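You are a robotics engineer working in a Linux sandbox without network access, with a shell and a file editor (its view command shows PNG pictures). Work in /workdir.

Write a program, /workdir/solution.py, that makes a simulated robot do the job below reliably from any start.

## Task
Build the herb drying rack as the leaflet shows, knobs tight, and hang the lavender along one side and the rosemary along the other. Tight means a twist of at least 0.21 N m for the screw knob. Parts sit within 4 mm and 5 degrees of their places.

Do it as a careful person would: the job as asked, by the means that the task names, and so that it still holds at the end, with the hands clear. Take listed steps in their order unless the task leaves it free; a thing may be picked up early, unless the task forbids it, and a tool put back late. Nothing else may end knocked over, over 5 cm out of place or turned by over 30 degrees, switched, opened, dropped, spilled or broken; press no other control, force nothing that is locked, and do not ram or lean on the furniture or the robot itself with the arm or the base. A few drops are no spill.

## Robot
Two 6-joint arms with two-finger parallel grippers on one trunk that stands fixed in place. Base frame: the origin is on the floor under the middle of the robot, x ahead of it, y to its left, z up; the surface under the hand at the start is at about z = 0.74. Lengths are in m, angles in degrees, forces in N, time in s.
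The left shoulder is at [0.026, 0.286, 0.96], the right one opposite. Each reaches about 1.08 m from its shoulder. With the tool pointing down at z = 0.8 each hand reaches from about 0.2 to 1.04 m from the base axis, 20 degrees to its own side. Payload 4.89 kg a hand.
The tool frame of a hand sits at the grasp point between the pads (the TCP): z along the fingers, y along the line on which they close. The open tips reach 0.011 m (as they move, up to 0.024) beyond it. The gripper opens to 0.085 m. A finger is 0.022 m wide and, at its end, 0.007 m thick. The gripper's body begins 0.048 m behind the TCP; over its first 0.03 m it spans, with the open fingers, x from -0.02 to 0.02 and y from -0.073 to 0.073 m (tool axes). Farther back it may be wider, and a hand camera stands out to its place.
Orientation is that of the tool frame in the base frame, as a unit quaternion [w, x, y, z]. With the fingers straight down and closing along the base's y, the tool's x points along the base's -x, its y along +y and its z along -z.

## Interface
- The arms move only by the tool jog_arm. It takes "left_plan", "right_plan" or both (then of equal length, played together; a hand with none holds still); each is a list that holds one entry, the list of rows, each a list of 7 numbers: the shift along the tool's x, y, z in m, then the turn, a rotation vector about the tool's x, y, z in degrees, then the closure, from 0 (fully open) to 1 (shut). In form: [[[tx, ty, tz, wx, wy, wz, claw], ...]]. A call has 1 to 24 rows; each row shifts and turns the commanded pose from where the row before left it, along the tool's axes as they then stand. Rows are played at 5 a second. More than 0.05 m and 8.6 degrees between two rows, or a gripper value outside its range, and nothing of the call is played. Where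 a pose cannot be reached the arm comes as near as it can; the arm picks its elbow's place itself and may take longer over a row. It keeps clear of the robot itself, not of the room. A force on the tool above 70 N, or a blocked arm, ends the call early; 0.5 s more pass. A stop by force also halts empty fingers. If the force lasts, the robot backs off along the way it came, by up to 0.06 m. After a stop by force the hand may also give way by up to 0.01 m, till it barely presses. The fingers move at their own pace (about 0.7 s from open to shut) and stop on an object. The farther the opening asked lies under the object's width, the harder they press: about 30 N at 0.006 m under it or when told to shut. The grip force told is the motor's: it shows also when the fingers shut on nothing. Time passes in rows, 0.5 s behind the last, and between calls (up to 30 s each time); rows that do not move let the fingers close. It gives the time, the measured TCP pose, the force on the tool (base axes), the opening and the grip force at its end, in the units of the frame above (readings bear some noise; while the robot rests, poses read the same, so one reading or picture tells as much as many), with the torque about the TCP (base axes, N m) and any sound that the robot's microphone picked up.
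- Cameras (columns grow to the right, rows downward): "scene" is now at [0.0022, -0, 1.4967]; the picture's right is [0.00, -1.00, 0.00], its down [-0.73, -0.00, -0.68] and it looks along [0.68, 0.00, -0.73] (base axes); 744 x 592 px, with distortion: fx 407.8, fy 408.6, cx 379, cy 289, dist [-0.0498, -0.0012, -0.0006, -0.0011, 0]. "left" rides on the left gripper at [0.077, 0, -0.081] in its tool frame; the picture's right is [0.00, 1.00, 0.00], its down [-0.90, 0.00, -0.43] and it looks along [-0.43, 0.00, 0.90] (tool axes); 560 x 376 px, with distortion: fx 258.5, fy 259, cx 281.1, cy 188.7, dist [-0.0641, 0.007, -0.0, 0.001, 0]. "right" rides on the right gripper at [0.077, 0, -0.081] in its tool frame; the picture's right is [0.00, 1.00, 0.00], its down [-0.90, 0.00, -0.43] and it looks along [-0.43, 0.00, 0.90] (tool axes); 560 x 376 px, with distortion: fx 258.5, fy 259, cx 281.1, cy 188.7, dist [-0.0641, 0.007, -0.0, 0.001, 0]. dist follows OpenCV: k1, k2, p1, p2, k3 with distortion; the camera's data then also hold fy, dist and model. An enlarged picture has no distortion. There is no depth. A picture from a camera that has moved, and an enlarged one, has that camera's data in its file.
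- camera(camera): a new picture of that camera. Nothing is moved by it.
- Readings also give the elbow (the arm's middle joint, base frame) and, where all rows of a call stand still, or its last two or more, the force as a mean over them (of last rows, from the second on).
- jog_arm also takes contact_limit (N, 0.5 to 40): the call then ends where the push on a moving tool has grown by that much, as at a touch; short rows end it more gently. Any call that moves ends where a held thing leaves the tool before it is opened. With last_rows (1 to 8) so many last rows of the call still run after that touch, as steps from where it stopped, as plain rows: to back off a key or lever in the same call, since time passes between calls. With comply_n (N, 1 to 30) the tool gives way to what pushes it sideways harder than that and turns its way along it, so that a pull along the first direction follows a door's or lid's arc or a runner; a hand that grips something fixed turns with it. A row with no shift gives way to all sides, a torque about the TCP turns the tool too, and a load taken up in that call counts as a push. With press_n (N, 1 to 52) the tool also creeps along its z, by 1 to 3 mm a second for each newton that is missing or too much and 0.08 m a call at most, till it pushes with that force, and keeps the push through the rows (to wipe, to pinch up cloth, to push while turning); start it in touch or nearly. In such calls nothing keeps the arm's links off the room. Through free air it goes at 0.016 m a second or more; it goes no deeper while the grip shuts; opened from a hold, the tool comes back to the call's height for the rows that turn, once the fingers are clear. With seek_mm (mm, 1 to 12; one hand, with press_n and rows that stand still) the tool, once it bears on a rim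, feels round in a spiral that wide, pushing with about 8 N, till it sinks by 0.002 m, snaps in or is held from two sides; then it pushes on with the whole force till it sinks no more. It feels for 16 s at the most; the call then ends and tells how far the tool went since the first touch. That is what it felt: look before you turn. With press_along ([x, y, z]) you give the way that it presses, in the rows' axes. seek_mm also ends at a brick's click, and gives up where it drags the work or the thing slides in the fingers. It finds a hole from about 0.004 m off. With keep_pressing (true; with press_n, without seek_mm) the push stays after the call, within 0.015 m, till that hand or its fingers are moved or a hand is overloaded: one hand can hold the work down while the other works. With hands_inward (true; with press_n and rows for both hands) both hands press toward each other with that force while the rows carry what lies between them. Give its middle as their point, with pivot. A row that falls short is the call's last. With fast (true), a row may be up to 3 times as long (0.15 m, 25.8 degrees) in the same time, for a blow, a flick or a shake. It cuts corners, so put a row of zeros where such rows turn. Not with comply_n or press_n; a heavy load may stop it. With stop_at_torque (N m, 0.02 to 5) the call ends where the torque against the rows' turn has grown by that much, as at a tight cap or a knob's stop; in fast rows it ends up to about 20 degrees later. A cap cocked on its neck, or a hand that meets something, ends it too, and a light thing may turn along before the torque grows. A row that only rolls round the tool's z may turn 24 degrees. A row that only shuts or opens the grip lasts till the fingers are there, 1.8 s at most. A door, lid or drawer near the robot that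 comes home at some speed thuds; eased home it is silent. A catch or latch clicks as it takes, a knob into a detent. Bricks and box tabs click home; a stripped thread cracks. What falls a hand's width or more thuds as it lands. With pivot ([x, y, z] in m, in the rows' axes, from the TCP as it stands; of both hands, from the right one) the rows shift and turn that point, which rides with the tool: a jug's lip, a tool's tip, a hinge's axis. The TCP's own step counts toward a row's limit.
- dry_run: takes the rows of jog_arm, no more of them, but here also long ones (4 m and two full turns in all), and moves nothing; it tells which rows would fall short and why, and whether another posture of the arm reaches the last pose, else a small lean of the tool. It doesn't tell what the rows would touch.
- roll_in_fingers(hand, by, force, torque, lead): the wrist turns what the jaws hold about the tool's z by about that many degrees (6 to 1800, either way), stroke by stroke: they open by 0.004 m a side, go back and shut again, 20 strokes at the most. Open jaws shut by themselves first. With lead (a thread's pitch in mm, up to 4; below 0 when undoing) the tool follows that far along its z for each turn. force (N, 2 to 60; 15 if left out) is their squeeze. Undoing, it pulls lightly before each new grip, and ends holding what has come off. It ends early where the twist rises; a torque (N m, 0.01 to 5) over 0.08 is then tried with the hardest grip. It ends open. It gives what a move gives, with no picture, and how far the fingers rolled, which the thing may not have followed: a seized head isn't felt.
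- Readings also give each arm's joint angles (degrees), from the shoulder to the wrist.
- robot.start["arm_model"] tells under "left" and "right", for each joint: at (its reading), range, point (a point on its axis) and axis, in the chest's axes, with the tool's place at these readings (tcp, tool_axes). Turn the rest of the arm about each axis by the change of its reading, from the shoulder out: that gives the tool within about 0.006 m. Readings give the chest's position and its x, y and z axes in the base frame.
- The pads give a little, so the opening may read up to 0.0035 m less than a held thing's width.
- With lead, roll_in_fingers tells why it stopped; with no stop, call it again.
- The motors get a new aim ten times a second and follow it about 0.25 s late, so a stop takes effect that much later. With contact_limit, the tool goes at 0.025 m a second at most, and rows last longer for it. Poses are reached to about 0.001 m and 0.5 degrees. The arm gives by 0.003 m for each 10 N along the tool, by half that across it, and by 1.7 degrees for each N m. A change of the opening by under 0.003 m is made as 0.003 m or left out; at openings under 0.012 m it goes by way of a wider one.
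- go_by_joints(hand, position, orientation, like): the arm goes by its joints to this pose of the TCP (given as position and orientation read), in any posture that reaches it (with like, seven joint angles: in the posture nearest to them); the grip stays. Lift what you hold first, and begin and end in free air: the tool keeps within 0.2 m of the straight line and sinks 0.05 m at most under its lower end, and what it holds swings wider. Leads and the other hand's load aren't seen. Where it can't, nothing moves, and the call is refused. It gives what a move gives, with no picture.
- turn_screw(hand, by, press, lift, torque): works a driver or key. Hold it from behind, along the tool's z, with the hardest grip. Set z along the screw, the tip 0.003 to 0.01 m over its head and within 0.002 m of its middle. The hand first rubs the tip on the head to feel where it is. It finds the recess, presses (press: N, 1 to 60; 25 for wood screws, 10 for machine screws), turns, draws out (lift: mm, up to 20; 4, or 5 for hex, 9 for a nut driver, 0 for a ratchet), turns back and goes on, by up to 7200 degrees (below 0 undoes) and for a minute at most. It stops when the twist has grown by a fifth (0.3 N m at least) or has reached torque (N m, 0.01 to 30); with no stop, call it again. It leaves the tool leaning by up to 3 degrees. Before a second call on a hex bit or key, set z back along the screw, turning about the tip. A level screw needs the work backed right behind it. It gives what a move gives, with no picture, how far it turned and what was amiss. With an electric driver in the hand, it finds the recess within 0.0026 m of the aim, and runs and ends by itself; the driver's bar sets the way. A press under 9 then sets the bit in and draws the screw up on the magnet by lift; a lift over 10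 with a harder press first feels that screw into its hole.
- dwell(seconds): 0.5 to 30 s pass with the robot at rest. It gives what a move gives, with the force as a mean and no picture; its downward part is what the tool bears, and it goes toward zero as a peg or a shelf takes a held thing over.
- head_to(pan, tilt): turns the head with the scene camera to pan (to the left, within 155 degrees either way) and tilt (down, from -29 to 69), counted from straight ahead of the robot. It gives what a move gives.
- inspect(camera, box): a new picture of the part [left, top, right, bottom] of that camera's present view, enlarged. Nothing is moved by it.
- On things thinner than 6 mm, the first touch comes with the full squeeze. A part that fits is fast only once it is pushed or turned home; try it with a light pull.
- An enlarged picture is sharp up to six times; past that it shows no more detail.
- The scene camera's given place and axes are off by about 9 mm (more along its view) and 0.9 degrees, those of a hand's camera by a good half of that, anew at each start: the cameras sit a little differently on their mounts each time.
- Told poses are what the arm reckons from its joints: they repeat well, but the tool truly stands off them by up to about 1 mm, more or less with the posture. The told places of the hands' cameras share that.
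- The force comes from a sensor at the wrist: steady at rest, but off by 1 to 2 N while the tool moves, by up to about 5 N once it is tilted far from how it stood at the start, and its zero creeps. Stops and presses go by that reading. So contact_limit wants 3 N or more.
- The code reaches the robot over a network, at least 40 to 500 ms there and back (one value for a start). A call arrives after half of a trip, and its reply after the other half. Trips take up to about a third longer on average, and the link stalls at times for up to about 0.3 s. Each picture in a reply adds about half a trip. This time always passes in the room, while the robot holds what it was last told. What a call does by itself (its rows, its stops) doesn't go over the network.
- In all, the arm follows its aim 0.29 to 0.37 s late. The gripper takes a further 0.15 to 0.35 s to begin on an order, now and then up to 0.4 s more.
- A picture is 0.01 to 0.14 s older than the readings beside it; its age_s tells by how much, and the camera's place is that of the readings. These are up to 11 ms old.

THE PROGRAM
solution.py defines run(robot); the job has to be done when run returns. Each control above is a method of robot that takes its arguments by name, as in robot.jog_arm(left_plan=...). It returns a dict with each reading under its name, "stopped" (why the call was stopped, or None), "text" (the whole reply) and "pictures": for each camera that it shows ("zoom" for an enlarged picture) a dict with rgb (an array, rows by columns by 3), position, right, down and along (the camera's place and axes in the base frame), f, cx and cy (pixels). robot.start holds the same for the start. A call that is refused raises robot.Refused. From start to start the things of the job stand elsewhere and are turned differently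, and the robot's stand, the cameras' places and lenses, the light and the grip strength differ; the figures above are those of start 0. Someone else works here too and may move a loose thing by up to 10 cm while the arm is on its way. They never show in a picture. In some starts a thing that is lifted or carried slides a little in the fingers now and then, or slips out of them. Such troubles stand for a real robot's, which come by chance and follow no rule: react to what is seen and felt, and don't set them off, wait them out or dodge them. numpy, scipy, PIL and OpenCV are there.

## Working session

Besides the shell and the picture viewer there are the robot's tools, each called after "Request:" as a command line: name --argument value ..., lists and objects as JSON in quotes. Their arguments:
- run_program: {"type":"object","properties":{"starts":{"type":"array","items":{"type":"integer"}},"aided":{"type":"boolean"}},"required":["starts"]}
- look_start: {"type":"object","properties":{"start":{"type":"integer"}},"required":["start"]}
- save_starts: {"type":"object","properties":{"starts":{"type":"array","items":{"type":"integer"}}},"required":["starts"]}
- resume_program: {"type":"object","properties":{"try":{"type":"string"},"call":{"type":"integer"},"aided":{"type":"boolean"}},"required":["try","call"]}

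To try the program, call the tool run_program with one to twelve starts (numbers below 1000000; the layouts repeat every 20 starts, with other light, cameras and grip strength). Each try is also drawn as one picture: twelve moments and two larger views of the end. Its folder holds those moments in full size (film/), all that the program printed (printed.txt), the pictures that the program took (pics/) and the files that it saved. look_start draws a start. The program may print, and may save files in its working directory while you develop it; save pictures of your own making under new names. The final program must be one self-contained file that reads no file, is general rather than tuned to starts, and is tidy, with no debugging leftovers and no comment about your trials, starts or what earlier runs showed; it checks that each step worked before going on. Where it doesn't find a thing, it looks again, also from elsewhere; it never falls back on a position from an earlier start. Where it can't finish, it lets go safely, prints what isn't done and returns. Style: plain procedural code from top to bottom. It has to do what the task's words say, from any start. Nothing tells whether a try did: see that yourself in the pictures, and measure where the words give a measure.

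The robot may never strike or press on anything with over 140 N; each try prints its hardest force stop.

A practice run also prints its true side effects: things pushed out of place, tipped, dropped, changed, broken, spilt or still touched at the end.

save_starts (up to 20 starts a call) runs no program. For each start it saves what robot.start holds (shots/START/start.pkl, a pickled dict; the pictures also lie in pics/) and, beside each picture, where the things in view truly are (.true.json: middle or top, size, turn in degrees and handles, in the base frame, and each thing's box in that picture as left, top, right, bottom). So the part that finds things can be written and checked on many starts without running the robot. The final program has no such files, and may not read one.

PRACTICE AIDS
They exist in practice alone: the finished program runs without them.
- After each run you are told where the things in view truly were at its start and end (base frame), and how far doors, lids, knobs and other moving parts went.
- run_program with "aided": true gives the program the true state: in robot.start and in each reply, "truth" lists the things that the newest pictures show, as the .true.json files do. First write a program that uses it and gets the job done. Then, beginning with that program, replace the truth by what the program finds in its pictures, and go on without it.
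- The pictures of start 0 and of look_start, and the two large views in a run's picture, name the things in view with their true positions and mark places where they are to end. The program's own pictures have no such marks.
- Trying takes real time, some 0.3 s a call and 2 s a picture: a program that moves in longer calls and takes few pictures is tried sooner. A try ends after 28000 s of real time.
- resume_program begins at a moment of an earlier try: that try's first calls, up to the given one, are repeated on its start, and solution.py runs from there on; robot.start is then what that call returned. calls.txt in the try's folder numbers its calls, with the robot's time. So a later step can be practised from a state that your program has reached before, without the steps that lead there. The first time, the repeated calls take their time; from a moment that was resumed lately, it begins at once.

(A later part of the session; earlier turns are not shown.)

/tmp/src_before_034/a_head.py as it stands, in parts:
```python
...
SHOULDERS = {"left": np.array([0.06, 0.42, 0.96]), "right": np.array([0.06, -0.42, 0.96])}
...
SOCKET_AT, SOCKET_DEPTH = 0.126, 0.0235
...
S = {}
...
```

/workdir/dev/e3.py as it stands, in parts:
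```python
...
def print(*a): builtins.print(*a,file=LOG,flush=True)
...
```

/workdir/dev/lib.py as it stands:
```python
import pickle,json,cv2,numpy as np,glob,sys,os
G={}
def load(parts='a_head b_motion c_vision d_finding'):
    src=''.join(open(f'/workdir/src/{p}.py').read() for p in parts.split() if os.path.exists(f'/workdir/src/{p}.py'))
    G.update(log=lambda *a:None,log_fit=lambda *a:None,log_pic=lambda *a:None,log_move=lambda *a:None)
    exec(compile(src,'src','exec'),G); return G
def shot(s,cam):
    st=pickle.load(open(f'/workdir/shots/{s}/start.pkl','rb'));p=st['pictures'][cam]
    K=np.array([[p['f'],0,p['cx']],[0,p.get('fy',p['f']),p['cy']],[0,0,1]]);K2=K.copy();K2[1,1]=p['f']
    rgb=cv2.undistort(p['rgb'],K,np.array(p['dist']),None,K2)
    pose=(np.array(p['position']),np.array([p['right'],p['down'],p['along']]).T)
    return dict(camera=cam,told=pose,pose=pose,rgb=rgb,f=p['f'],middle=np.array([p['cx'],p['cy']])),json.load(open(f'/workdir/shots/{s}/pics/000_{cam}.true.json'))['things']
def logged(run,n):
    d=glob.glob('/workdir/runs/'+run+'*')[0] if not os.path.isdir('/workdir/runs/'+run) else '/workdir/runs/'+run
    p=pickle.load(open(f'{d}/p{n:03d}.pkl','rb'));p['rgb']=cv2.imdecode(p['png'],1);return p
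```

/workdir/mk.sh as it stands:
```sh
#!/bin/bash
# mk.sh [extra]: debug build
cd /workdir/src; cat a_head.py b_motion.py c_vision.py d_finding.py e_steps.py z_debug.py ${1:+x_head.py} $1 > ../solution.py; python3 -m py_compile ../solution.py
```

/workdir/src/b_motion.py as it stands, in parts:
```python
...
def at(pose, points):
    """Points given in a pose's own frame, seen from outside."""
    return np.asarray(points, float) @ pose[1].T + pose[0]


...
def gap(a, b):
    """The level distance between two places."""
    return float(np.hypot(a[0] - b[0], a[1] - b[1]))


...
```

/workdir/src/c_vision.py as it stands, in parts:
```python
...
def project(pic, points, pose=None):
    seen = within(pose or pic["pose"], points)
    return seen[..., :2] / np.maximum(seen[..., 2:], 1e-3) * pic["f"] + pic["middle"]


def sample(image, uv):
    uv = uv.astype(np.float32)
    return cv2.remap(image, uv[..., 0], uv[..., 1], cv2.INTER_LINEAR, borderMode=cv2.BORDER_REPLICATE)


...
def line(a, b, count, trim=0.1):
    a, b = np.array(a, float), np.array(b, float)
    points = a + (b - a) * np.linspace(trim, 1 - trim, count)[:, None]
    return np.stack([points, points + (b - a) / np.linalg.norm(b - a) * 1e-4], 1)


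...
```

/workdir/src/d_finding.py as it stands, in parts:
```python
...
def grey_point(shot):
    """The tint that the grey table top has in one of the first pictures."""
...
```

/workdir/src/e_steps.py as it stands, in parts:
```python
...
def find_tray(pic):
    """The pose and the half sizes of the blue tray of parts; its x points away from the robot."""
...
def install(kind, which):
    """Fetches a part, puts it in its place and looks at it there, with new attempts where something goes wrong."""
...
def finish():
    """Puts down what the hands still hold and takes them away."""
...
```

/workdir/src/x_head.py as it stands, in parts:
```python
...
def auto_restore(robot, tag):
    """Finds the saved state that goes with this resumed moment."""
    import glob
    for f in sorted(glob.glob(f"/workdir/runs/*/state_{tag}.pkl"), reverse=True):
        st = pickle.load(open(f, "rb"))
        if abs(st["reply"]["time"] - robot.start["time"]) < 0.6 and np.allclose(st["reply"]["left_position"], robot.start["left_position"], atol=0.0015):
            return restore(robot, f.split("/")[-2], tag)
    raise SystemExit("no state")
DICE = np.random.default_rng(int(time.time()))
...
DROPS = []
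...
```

```bash
cd /workdir; cat > src/x_exp.py <<'EOF'

def run(robot):
    auto_restore(robot, "dish")
    ends = sorted((-1, 1), key=lambda side: -gap(at(S["base"], (side * SOCKET_AT, 0, 0)), SHOULDERS["left"]))
    try:
        for side in ends:
            DROPS.extend(DICE.uniform(0.1, 1, 1))
            install("post", side); print("ok")
    except (Trouble, Missing) as why:
        print("failed", why)
    finish()
EOF
./mk.sh x_exp.py
```

```text
(no output)
```

Request:
resume_program --try "033_start55" --call 40 --aided true

```text
start 55: the program ran to its end; ended at 506 s after 189 calls; force stops 0; side effects: none; picture: runs/044_start55/film.png
truly, at the start (base frame, m): herb rack base middle [0.662, 0.079, 0.755], turned -83.0 degrees; rack post middle [0.746, 0.391, 0.848], turned -88.0 degrees; bud dish middle [0.511, 0.345, 0.753], turned -88.0 degrees; rack post middle [0.749, 0.316, 0.848], turned -88.0 degrees; bud dish middle [0.6, 0.348, 0.753], turned -88.0 degrees; slotted rail middle [0.598, 0.458, 0.75], turned -175.0 degrees; lavender bunch middle [0.523, -0.143, 0.756], turned -90.0 degrees; lavender bunch middle [0.524, -0.199, 0.756], turned -90.0 degrees; lavender bunch middle [0.525, -0.255, 0.756], turned -90.0 degrees; lavender bunch middle [0.526, -0.311, 0.756], turned -90.0 degrees; rosemary bunch middle [0.693, -0.141, 0.756], turned -90.0 degrees; rosemary bunch middle [0.694, -0.197, 0.756], turned -90.0 degrees; rosemary bunch middle [0.695, -0.253, 0.756], turned -90.0 degrees; rosemary bunch middle [0.696, -0.309, 0.756], turned -90.0 degrees; screw knob middle [0.678, 0.389, 0.754], turned 92.0 degrees; screw knob middle [0.669, 0.301, 0.754], turned 114.0 degrees
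truly, at the end (base frame, m): herb rack base middle [0.662, 0.079, 0.755], turned -83.0 degrees; rack post middle [0.646, 0.204, 0.851], turned 7.0 degrees; bud dish middle [0.669, 0.024, 0.774], turned -83.0 degrees; rack post middle [0.678, -0.047, 0.851], turned -83.0 degrees; bud dish middle [0.656, 0.133, 0.774], turned -83.0 degrees; slotted rail middle [0.598, 0.458, 0.75], turned -175.0 degrees; lavender bunch middle [0.523, -0.143, 0.756], turned -90.0 degrees; lavender bunch middle [0.524, -0.199, 0.756], turned -90.0 degrees; lavender bunch middle [0.525, -0.255, 0.756], turned -90.0 degrees; lavender bunch middle [0.526, -0.311, 0.756], turned -90.0 degrees; rosemary bunch middle [0.693, -0.141, 0.756], turned -90.0 degrees; rosemary bunch middle [0.694, -0.197, 0.756], turned -90.0 degrees; rosemary bunch middle [0.695, -0.253, 0.756], turned -90.0 degrees; rosemary bunch middle [0.696, -0.309, 0.756], turned -90.0 degrees; screw knob middle [0.678, 0.389, 0.754], turned 92.0 degrees; screw knob middle [0.667, 0.303, 0.754], turned 113.0 degrees
drop 0.42 [([-299, 121, 78], -5, 0), ([-155, 92, 74], -8, 0)]
Trying again: dropped.
ok
drop 0.69 [([-144, 97, -11], -70, 86), ([127, 1, 81], 0, 0)]
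Trying again: dropped.
Trying again: the fingers met something on their way to the lying post.
Trying again: the fingers met something on their way to the lying post.
Trying again: the post had to be stood up first.
ok
```

Request:
resume_program --try "033_start74" --call 40 --aided true

```text
start 74: the program ran to its end; ended at 360 s after 133 calls; force stops 0; side effects: none; picture: runs/045_start74/film.png
truly, at the start (base frame, m): herb rack base middle [0.665, 0.181, 0.755], turned -94.0 degrees; rack post middle [0.797, 0.477, 0.848], turned -91.0 degrees; bud dish middle [0.559, 0.444, 0.753], turned -91.0 degrees; rack post middle [0.795, 0.402, 0.848], turned -91.0 degrees; bud dish middle [0.65, 0.433, 0.753], turned -91.0 degrees; slotted rail middle [0.674, 0.553, 0.75], turned -1.0 degrees; lavender bunch middle [0.582, -0.056, 0.756], turned -91.0 degrees; lavender bunch middle [0.582, -0.112, 0.756], turned -91.0 degrees; lavender bunch middle [0.582, -0.168, 0.756], turned -91.0 degrees; lavender bunch middle [0.582, -0.224, 0.756], turned -91.0 degrees; rosemary bunch middle [0.752, -0.056, 0.756], turned -91.0 degrees; rosemary bunch middle [0.752, -0.112, 0.756], turned -91.0 degrees; rosemary bunch middle [0.752, -0.168, 0.756], turned -91.0 degrees; rosemary bunch middle [0.752, -0.224, 0.756], turned -91.0 degrees; screw knob middle [0.729, 0.479, 0.754], turned 89.0 degrees; screw knob middle [0.718, 0.391, 0.754], turned 37.0 degrees
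truly, at the end (base frame, m): herb rack base middle [0.665, 0.181, 0.755], turned -94.0 degrees; rack post middle [0.656, 0.055, 0.851], turned -94.0 degrees; bud dish middle [0.661, 0.126, 0.774], turned -94.0 degrees; rack post middle [0.871, 0.498, 0.751], turned 3.0 degrees; bud dish middle [0.669, 0.235, 0.774], turned -94.0 degrees; slotted rail middle [0.674, 0.553, 0.75], turned -1.0 degrees; lavender bunch middle [0.582, -0.056, 0.756], turned -91.0 degrees; lavender bunch middle [0.582, -0.112, 0.756], turned -91.0 degrees; lavender bunch middle [0.582, -0.168, 0.756], turned -91.0 degrees; lavender bunch middle [0.582, -0.224, 0.756], turned -91.0 degrees; rosemary bunch middle [0.752, -0.056, 0.756], turned -91.0 degrees; rosemary bunch middle [0.752, -0.112, 0.756], turned -91.0 degrees; rosemary bunch middle [0.752, -0.168, 0.756], turned -91.0 degrees; rosemary bunch middle [0.752, -0.224, 0.756], turned -91.0 degrees; screw knob middle [0.729, 0.479, 0.754], turned 89.0 degrees; screw knob middle [0.718, 0.391, 0.754], turned 37.0 degrees
drop 0.27 [([-306, 110, 79], 2, 0), ([-331, 183, -18], -83, 90)]
Trying again: dropped.
ok
failed no loose lying post can be found within reach
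```

Request:
resume_program --try "033_start73" --call 42 --aided true

```text
start 73: the program ran to its end; ended at 216 s after 67 calls; force stops 0; side effects: none; picture: runs/046_start73/film.png
truly, at the start (base frame, m): herb rack base middle [0.735, 0.081, 0.755], turned -84.0 degrees; rack post middle [0.845, 0.38, 0.848], turned -91.0 degrees; bud dish middle [0.608, 0.344, 0.753], turned -91.0 degrees; rack post middle [0.844, 0.305, 0.848], turned -91.0 degrees; bud dish middle [0.698, 0.343, 0.753], turned -91.0 degrees; slotted rail middle [0.721, 0.455, 0.75], turned -1.0 degrees; lavender bunch middle [0.627, -0.145, 0.756], turned -93.0 degrees; lavender bunch middle [0.625, -0.201, 0.756], turned -93.0 degrees; lavender bunch middle [0.624, -0.257, 0.756], turned -93.0 degrees; lavender bunch middle [0.622, -0.313, 0.756], turned -93.0 degrees; rosemary bunch middle [0.797, -0.15, 0.756], turned -93.0 degrees; rosemary bunch middle [0.795, -0.206, 0.756], turned -93.0 degrees; rosemary bunch middle [0.793, -0.262, 0.756], turned -93.0 degrees; rosemary bunch middle [0.792, -0.318, 0.756], turned -93.0 degrees; screw knob middle [0.785, 0.362, 0.754], turned -106.0 degrees; screw knob middle [0.776, 0.306, 0.754], turned 89.0 degrees
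truly, at the end (base frame, m): herb rack base middle [0.735, 0.081, 0.755], turned -84.0 degrees; rack post middle [0.722, 0.207, 0.851], turned -84.0 degrees; bud dish middle [0.741, 0.026, 0.774], turned -84.0 degrees; rack post middle [0.748, -0.044, 0.851], turned -84.0 degrees; bud dish middle [0.729, 0.136, 0.774], turned -84.0 degrees; slotted rail middle [0.721, 0.455, 0.75], turned -1.0 degrees; lavender bunch middle [0.627, -0.145, 0.756], turned -93.0 degrees; lavender bunch middle [0.625, -0.201, 0.756], turned -93.0 degrees; lavender bunch middle [0.624, -0.257, 0.756], turned -93.0 degrees; lavender bunch middle [0.622, -0.313, 0.756], turned -93.0 degrees; rosemary bunch middle [0.797, -0.15, 0.756], turned -93.0 degrees; rosemary bunch middle [0.795, -0.206, 0.756], turned -93.0 degrees; rosemary bunch middle [0.793, -0.262, 0.756], turned -93.0 degrees; rosemary bunch middle [0.792, -0.318, 0.756], turned -93.0 degrees; screw knob middle [0.785, 0.362, 0.754], turned -106.0 degrees; screw knob middle [0.776, 0.306, 0.754], turned 89.0 degrees
drop 0.18 [([-284, 141, 79], -7, 0), ([-210, 133, 79], -8, 0)]
Trying again: dropped.
ok
drop 0.44 [([-284, 141, 79], -7, 0), ([127, -1, 82], 0, 0)]
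Trying again: dropped.
ok
```

Request:
resume_program --try "033_start77" --call 48 --aided true

```text
start 77: the program ran to its end; ended at 230 s after 79 calls; force stops 0; side effects: none; picture: runs/047_start77/film.png
truly, at the start (base frame, m): herb rack base middle [0.678, -0.025, 0.755], turned -73.0 degrees; rack post middle [0.792, 0.297, 0.848], turned -87.0 degrees; bud dish middle [0.557, 0.247, 0.753], turned -87.0 degrees; rack post middle [0.796, 0.222, 0.848], turned -87.0 degrees; bud dish middle [0.647, 0.251, 0.753], turned -87.0 degrees; slotted rail middle [0.664, 0.364, 0.75], turned 3.0 degrees; lavender bunch middle [0.582, -0.256, 0.756], turned -91.0 degrees; lavender bunch middle [0.582, -0.312, 0.756], turned -91.0 degrees; lavender bunch middle [0.582, -0.368, 0.756], turned -91.0 degrees; lavender bunch middle [0.582, -0.424, 0.756], turned -91.0 degrees; rosemary bunch middle [0.752, -0.256, 0.756], turned -91.0 degrees; rosemary bunch middle [0.752, -0.312, 0.756], turned -91.0 degrees; rosemary bunch middle [0.752, -0.368, 0.756], turned -91.0 degrees; rosemary bunch middle [0.752, -0.424, 0.756], turned -91.0 degrees; screw knob middle [0.73, 0.266, 0.754], turned -3.0 degrees; screw knob middle [0.719, 0.19, 0.754], turned -50.0 degrees
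truly, at the end (base frame, m): herb rack base middle [0.629, -0.024, 0.755], turned -73.0 degrees; rack post middle [0.592, 0.097, 0.851], turned -73.0 degrees; bud dish middle [0.645, -0.076, 0.774], turned -73.0 degrees; rack post middle [0.667, -0.144, 0.851], turned -73.0 degrees; bud dish middle [0.613, 0.028, 0.774], turned -73.0 degrees; slotted rail middle [0.664, 0.364, 0.75], turned 3.0 degrees; lavender bunch middle [0.582, -0.256, 0.756], turned -91.0 degrees; lavender bunch middle [0.582, -0.312, 0.756], turned -91.0 degrees; lavender bunch middle [0.582, -0.368, 0.756], turned -91.0 degrees; lavender bunch middle [0.582, -0.424, 0.756], turned -91.0 degrees; rosemary bunch middle [0.752, -0.256, 0.756], turned -91.0 degrees; rosemary bunch middle [0.752, -0.312, 0.756], turned -91.0 degrees; rosemary bunch middle [0.752, -0.368, 0.756], turned -91.0 degrees; rosemary bunch middle [0.752, -0.424, 0.756], turned -91.0 degrees; screw knob middle [0.73, 0.266, 0.754], turned -3.0 degrees; screw knob middle [0.719, 0.19, 0.754], turned -50.0 degrees
drop 0.23 [([-259, 251, 79], -14, 0), ([-186, 233, 79], -15, 0)]
Trying again: dropped.
ok
drop 0.25 [([-258, 251, 79], -16, 0), ([126, 1, 82], 0, 0)]
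Trying again: dropped.
ok
```

```bash
cd /workdir; tac runs/044_start55/log.txt | awk '/DROPPED/{exit} {print}' | tac | grep -A45 "spot lying" | grep "lying\|TOUCH\|touch\|TROUBLE\|stopped" | cut -c1-210 | sed 's/  */ /g' | head -24; cd dev; cat > t33.py <<'EOF'
import lib, sys, pickle, numpy as np, cv2
G = lib.load('a_head b_motion c_vision d_finding e_steps'); globals().update(G)
tiles=[]
for s in range(20):
    pic,things=lib.shot(s,'scene'); st=pickle.load(open(f'/workdir/shots/{s}/start.pkl','rb'))
    G["S"].update(table=0.74,placed={},grey={'scene':grey_point(st['pictures']['scene'])})
    try: tray,half=find_tray(pic)
    except Exception as e: print(s,e); continue
    ys=np.arange(0.2,-0.7,-0.002); hs=np.arange(0.34,0,-0.004)
    Y,H=np.meshgrid(ys,hs)
    P=np.dstack([tray[0][0]+half[0]+0.012+0.25*H,tray[0][1]+Y,0.74+H])
    im=sample(pic['rgb'],project(pic,P))[...,::-1].copy()
    for y in (0,-0.1,-0.2,-0.5): cv2.line(im,(int((0.2-y)/0.002),0),(int((0.2-y)/0.002),10),(0,0,255),2)
    tiles.append(im)
tiles+=[0*tiles[0]]*(-len(tiles)%2)
cv2.imwrite('/tmp/a.png',np.vstack([np.hstack(tiles[k:k+2]) for k in range(0,len(tiles),2)]))
EOF
python3 t33.py
```

```text
spot lying post [[0.526, 0.745, 0.222, 114.0], [0.173, 0.66, 0.46, 21.0], [0.166, 0.528, 0.452, 24.0], [0.154, 0.728, 0.452, 99.0], [0.156, 0.823, -0.083, 144.0], [0.144, 0.718, 0.167, 168.0]]
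spot lying post [[0.988, 0.745, 0.225, 117.0], [0.189, 0.768, 0.18, 117.0]]
FIT [28] lying_post_outline sup=0.76 m=8 at=[704.4 305.7 753.3] yaw=-63.0 d=[ -1.7 -0.1 -183.5] [180. 0. 3.] err=[ 0.1 -0.4 -8.4] tilt=86
FIT [28] lying_post_outline sup=0.78 m=10 at=[704.5 305.7 753. ] yaw=-63.0 d=[-0.3 0.1 -0.1] [ 0. -0.1 -1.1] err=[ 0.3 -0.4 -8.6] tilt=86
spot lying post [[0.98, 0.745, 0.228, 117.0], [0.216, 0.722, 0.273, 120.0], [0.105, 0.705, 0.406, 126.0], [0.18, 0.767, 0.183, 120.0]]
FIT [29] lying_post_outline sup=0.78 m=8 at=[700.4 311.7 754.1] yaw=-62.4 d=[ -0.9 1.4 -187.4] [-179.4 0. -3.6] err=[-3. 6. -8.1] tilt=86
FIT [29] lying_post_outline sup=0.78 m=12 at=[701.8 312.7 753.8] yaw=-63.1 d=[-0.3 1.7 0.2] [-0.5 1.2 -4.2] err=[ -2.3 6.8 -10.2] tilt=86
FIT [29, 30] lying_post_outline sup=0.78 m=6 at=[701.5 312.8 754. ] yaw=-63.0 d=[ 0.2 -0.2 0.2] [-0.1 0. 2.6] err=[ -2.7 6.8 -10. ] tilt=86
 t=286 l p=[712.8 290. 782.3] z=[ 5.3 -6.6] yaw=117.3 F=[-0.6, 0.1, 0.6] T=[ 0.02 -0.03 0.02] w=28.9 g=0 {'contact_limit': 4.0} ['stopped in row 7 (left hand): the force on the tool changed by as much as was
TROUBLE the fingers met something on their way to the lying post
spot lying post [[0.979, 0.744, 0.228, 117.0], [0.221, 0.722, 0.273, 120.0], [0.107, 0.684, 0.428, 147.0], [0.106, 0.599, 0.39, 81.0], [0.104, 0.767, 0.183, 120.0]]
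FIT [43] lying_post_outline sup=0.85 m=11 at=[701.8 311.6 754.4] yaw=-63.1 d=[ -0.6 -0.2 -187.1] [179.9 0. 2.2] err=[-2.6 5.4 -6.6] tilt=86
FIT [43, 44] lying_post_outline sup=0.76 m=7 at=[702.3 309.8 757. ] yaw=-62.9 d=[ 2.6 -0.4 -1.8] [0.2 0. 0.3] err=[-1.9 3.7 -4. ] tilt=86
 t=365 l p=[714.8 287.8 783.4] z=[ 4.6 -9.3] yaw=117.0 F=[-1.1, -0.2, 0.2] T=[-0.01 -0.12 0.05] w=28.9 g=0 {'contact_limit': 4.0} ['stopped in row 6 (left hand): the force on the tool changed by as much as wa
TROUBLE the fingers met something on their way to the lying post
spot lying post [[0.984, 0.744, 0.227, 117.0], [0.23, 0.722, 0.272, 120.0], [0.108, 0.684, 0.427, 147.0], [0.104, 0.597, 0.389, 81.0], [0.102, 0.767, 0.182, 117.0]]
FIT [59] lying_post_outline sup=0.76 m=11 at=[703.6 308.6 759.5] yaw=-63.2 d=[ 4.5 -1. -184.4] [179.7 0. 1.3] err=[-0.9 2.2 -0.6] tilt=86
FIT [59] lying_post_outline sup=0.83 m=14 at=[703.9 308.6 760.5] yaw=-63.2 d=[ 1. 0.3 -0.1] [ 0.2 1.7 -2.8] err=[-0.4 2.5 -2.1] tilt=86
FIT [59, 60] lying_post_outline sup=0.69 m=8 at=[703.6 308.4 760.9] yaw=-63.0 d=[ 0.4 -0.4 0. ] [0.1 0. 1.9] err=[-0.6 2.4 -1.7] tilt=86
 t=455 l p=[715.2 285.6 783.5] z=[ 5. -7.9] yaw=117.1 F=[-0.9, 0.0, 0.2] T=[-0.02 -0.1 0.03] w=28.9 g=0 {'contact_limit': 4.0} ['stopped in row 6 (left hand): the force on the tool changed by as much as was
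 t=469 l p=[584.5 366.7 907. ] z=[ 37.9 -41.4] yaw=-47.5 F=[1.8, 0.4, 0.6] T=[-0.03 -0.06 -0.17] w=21.8 g=37 {'contact_limit': 3.0} ['stopped in row 6 (left hand): the force on the tool changed by as much as w
TROUBLE the post had to be stood up first
 t=499 l p=[647.4 204.6 921.9] z=[0.1 0.1] yaw=6.9 F=[-1.1, -1.3, 1.2] T=[ 0.17 -0.16 0.02] w=21.8 g=37 {'contact_limit': 3.0} ['stopped in row 8 (left hand): the force on the tool changed by as much as was a
```

View /tmp/a.png

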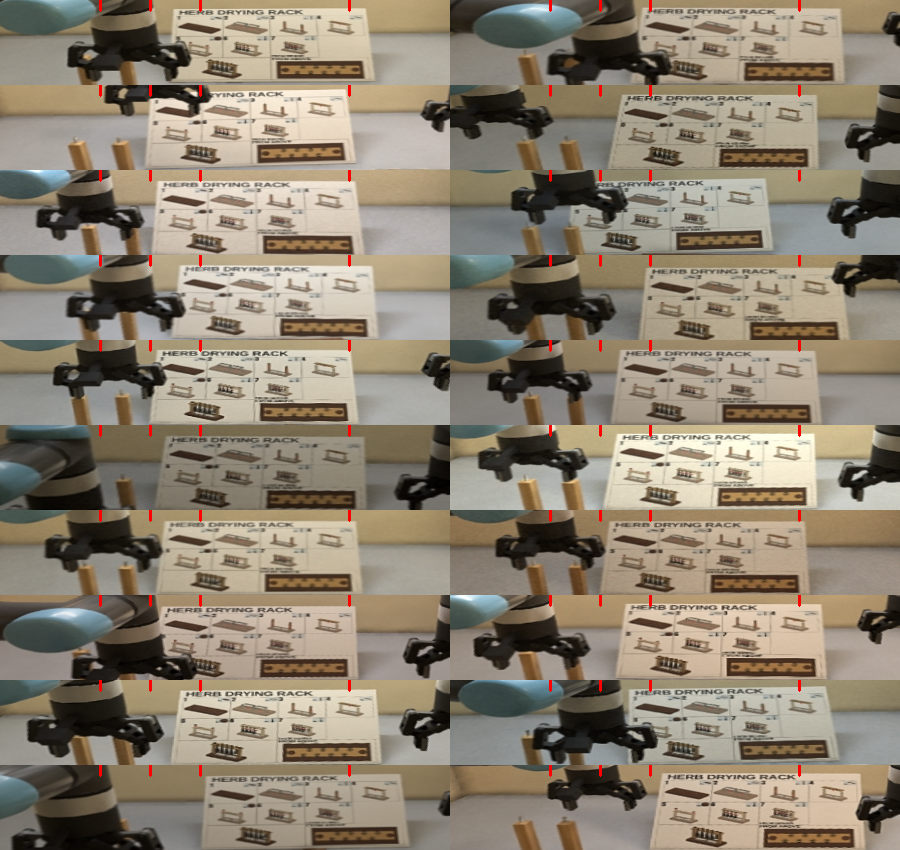

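```bash
cd /workdir; grep -n "LYING\|LENGTHS\|lying post\|DEPTHS\|LONG" src/[a-e]_*.py | cut -c1-190
```

```text
src/a_head.py:42:HERBS, LONG = ("lavender", "rosemary"), ("dish", "post", "rail")
src/a_head.py:44:LYING = {"post": "lying post", "knob": "lying knob", "lavender": "lavender", "rosemary": "rosemary"}
src/a_head.py:57:EXTENTS.update({name: EXTENTS[kind] for kind, name in LYING.items()}, **{UPTURNED: EXTENTS["knob"]})
src/a_head.py:58:WIDTHS.update({name: WIDTHS[kind] for kind, name in LYING.items()}, **{UPTURNED: 2 * BOSS_RADIUS})
src/a_head.py:59:LENGTHS = {"lying post": POST_LENGTH, "lying knob": KNOB_HEIGHT - BOSS_HEIGHT}
src/a_head.py:61:DEPTHS = {"dish": 0.012, "post": 0.035, "rail": 0.0095, "knob": 0.0165, "lavender": 0.0095, "rosemary": 0.0095}
src/a_head.py:69:                "lying post": 0.25, "lying knob": 0.28}
src/d_finding.py:84:    if kind == "lying post":
src/d_finding.py:124:    found, apart = [], {"base": 0.1, "rail": 0.1, "dish": 0.05, "post": 0.05, "lying post": 0.05}.get(kind, 0.024)
src/e_steps.py:4:            "knob": knob_outline, "lying post": lying_post_outline, "lying knob": fallen_knob_outline,
src/e_steps.py:13:    if kind in LYING.values():
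src/e_steps.py:14:        return chain(flat(x, y, floor + half[0], yaw), ((-LENGTHS[kind] / 2, 0, 0), turn([0, -90, 0])))
src/e_steps.py:80:    if kind in LYING.values():
src/e_steps.py:114:    elif kind in LYING.values():
src/e_steps.py:115:        middle, knob = at(rough, -LENGTHS[kind] / 2 * UP), kind == "lying knob"
src/e_steps.py:121:    if support < 0.8 and kind in ("rail", "lying post") and S["dropped"]:
src/e_steps.py:130:                    "knob": (0.06, 0.05), "lying knob": (0.06, 0.04), "lying post": (0.2, -0.1),
src/e_steps.py:264:    note_parts(pic, DEPTHS)
src/e_steps.py:428:                drawn_back(((along, 0, -DEPTHS[kind]), turn([0, lean, 0]) @ down(0)), tip_reach(WIDTHS[kind])))
src/e_steps.py:469:    close_on("left", kind, part, ((tip_reach(WIDTHS[kind]) - DEPTHS[kind]) * UP, down(0)), 0.006, outline)
src/e_steps.py:532:    name, goal, becomes = LYING[kind], standing_room(kind), STANDING if kind in HERBS else kind
src/e_steps.py:552:    stands = becomes != LYING[kind]
src/e_steps.py:584:    swings, shift, swing = ((0, 6, -6), 0.001, 1.5) if kind in LONG else ([0], 0.0005, 0.01)
src/e_steps.py:585:    starts = around(was, [0], [0], np.arange(0, -DEPTHS[kind], -0.004), [0], swings)
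src/e_steps.py:852:        if kind not in LYING:
```

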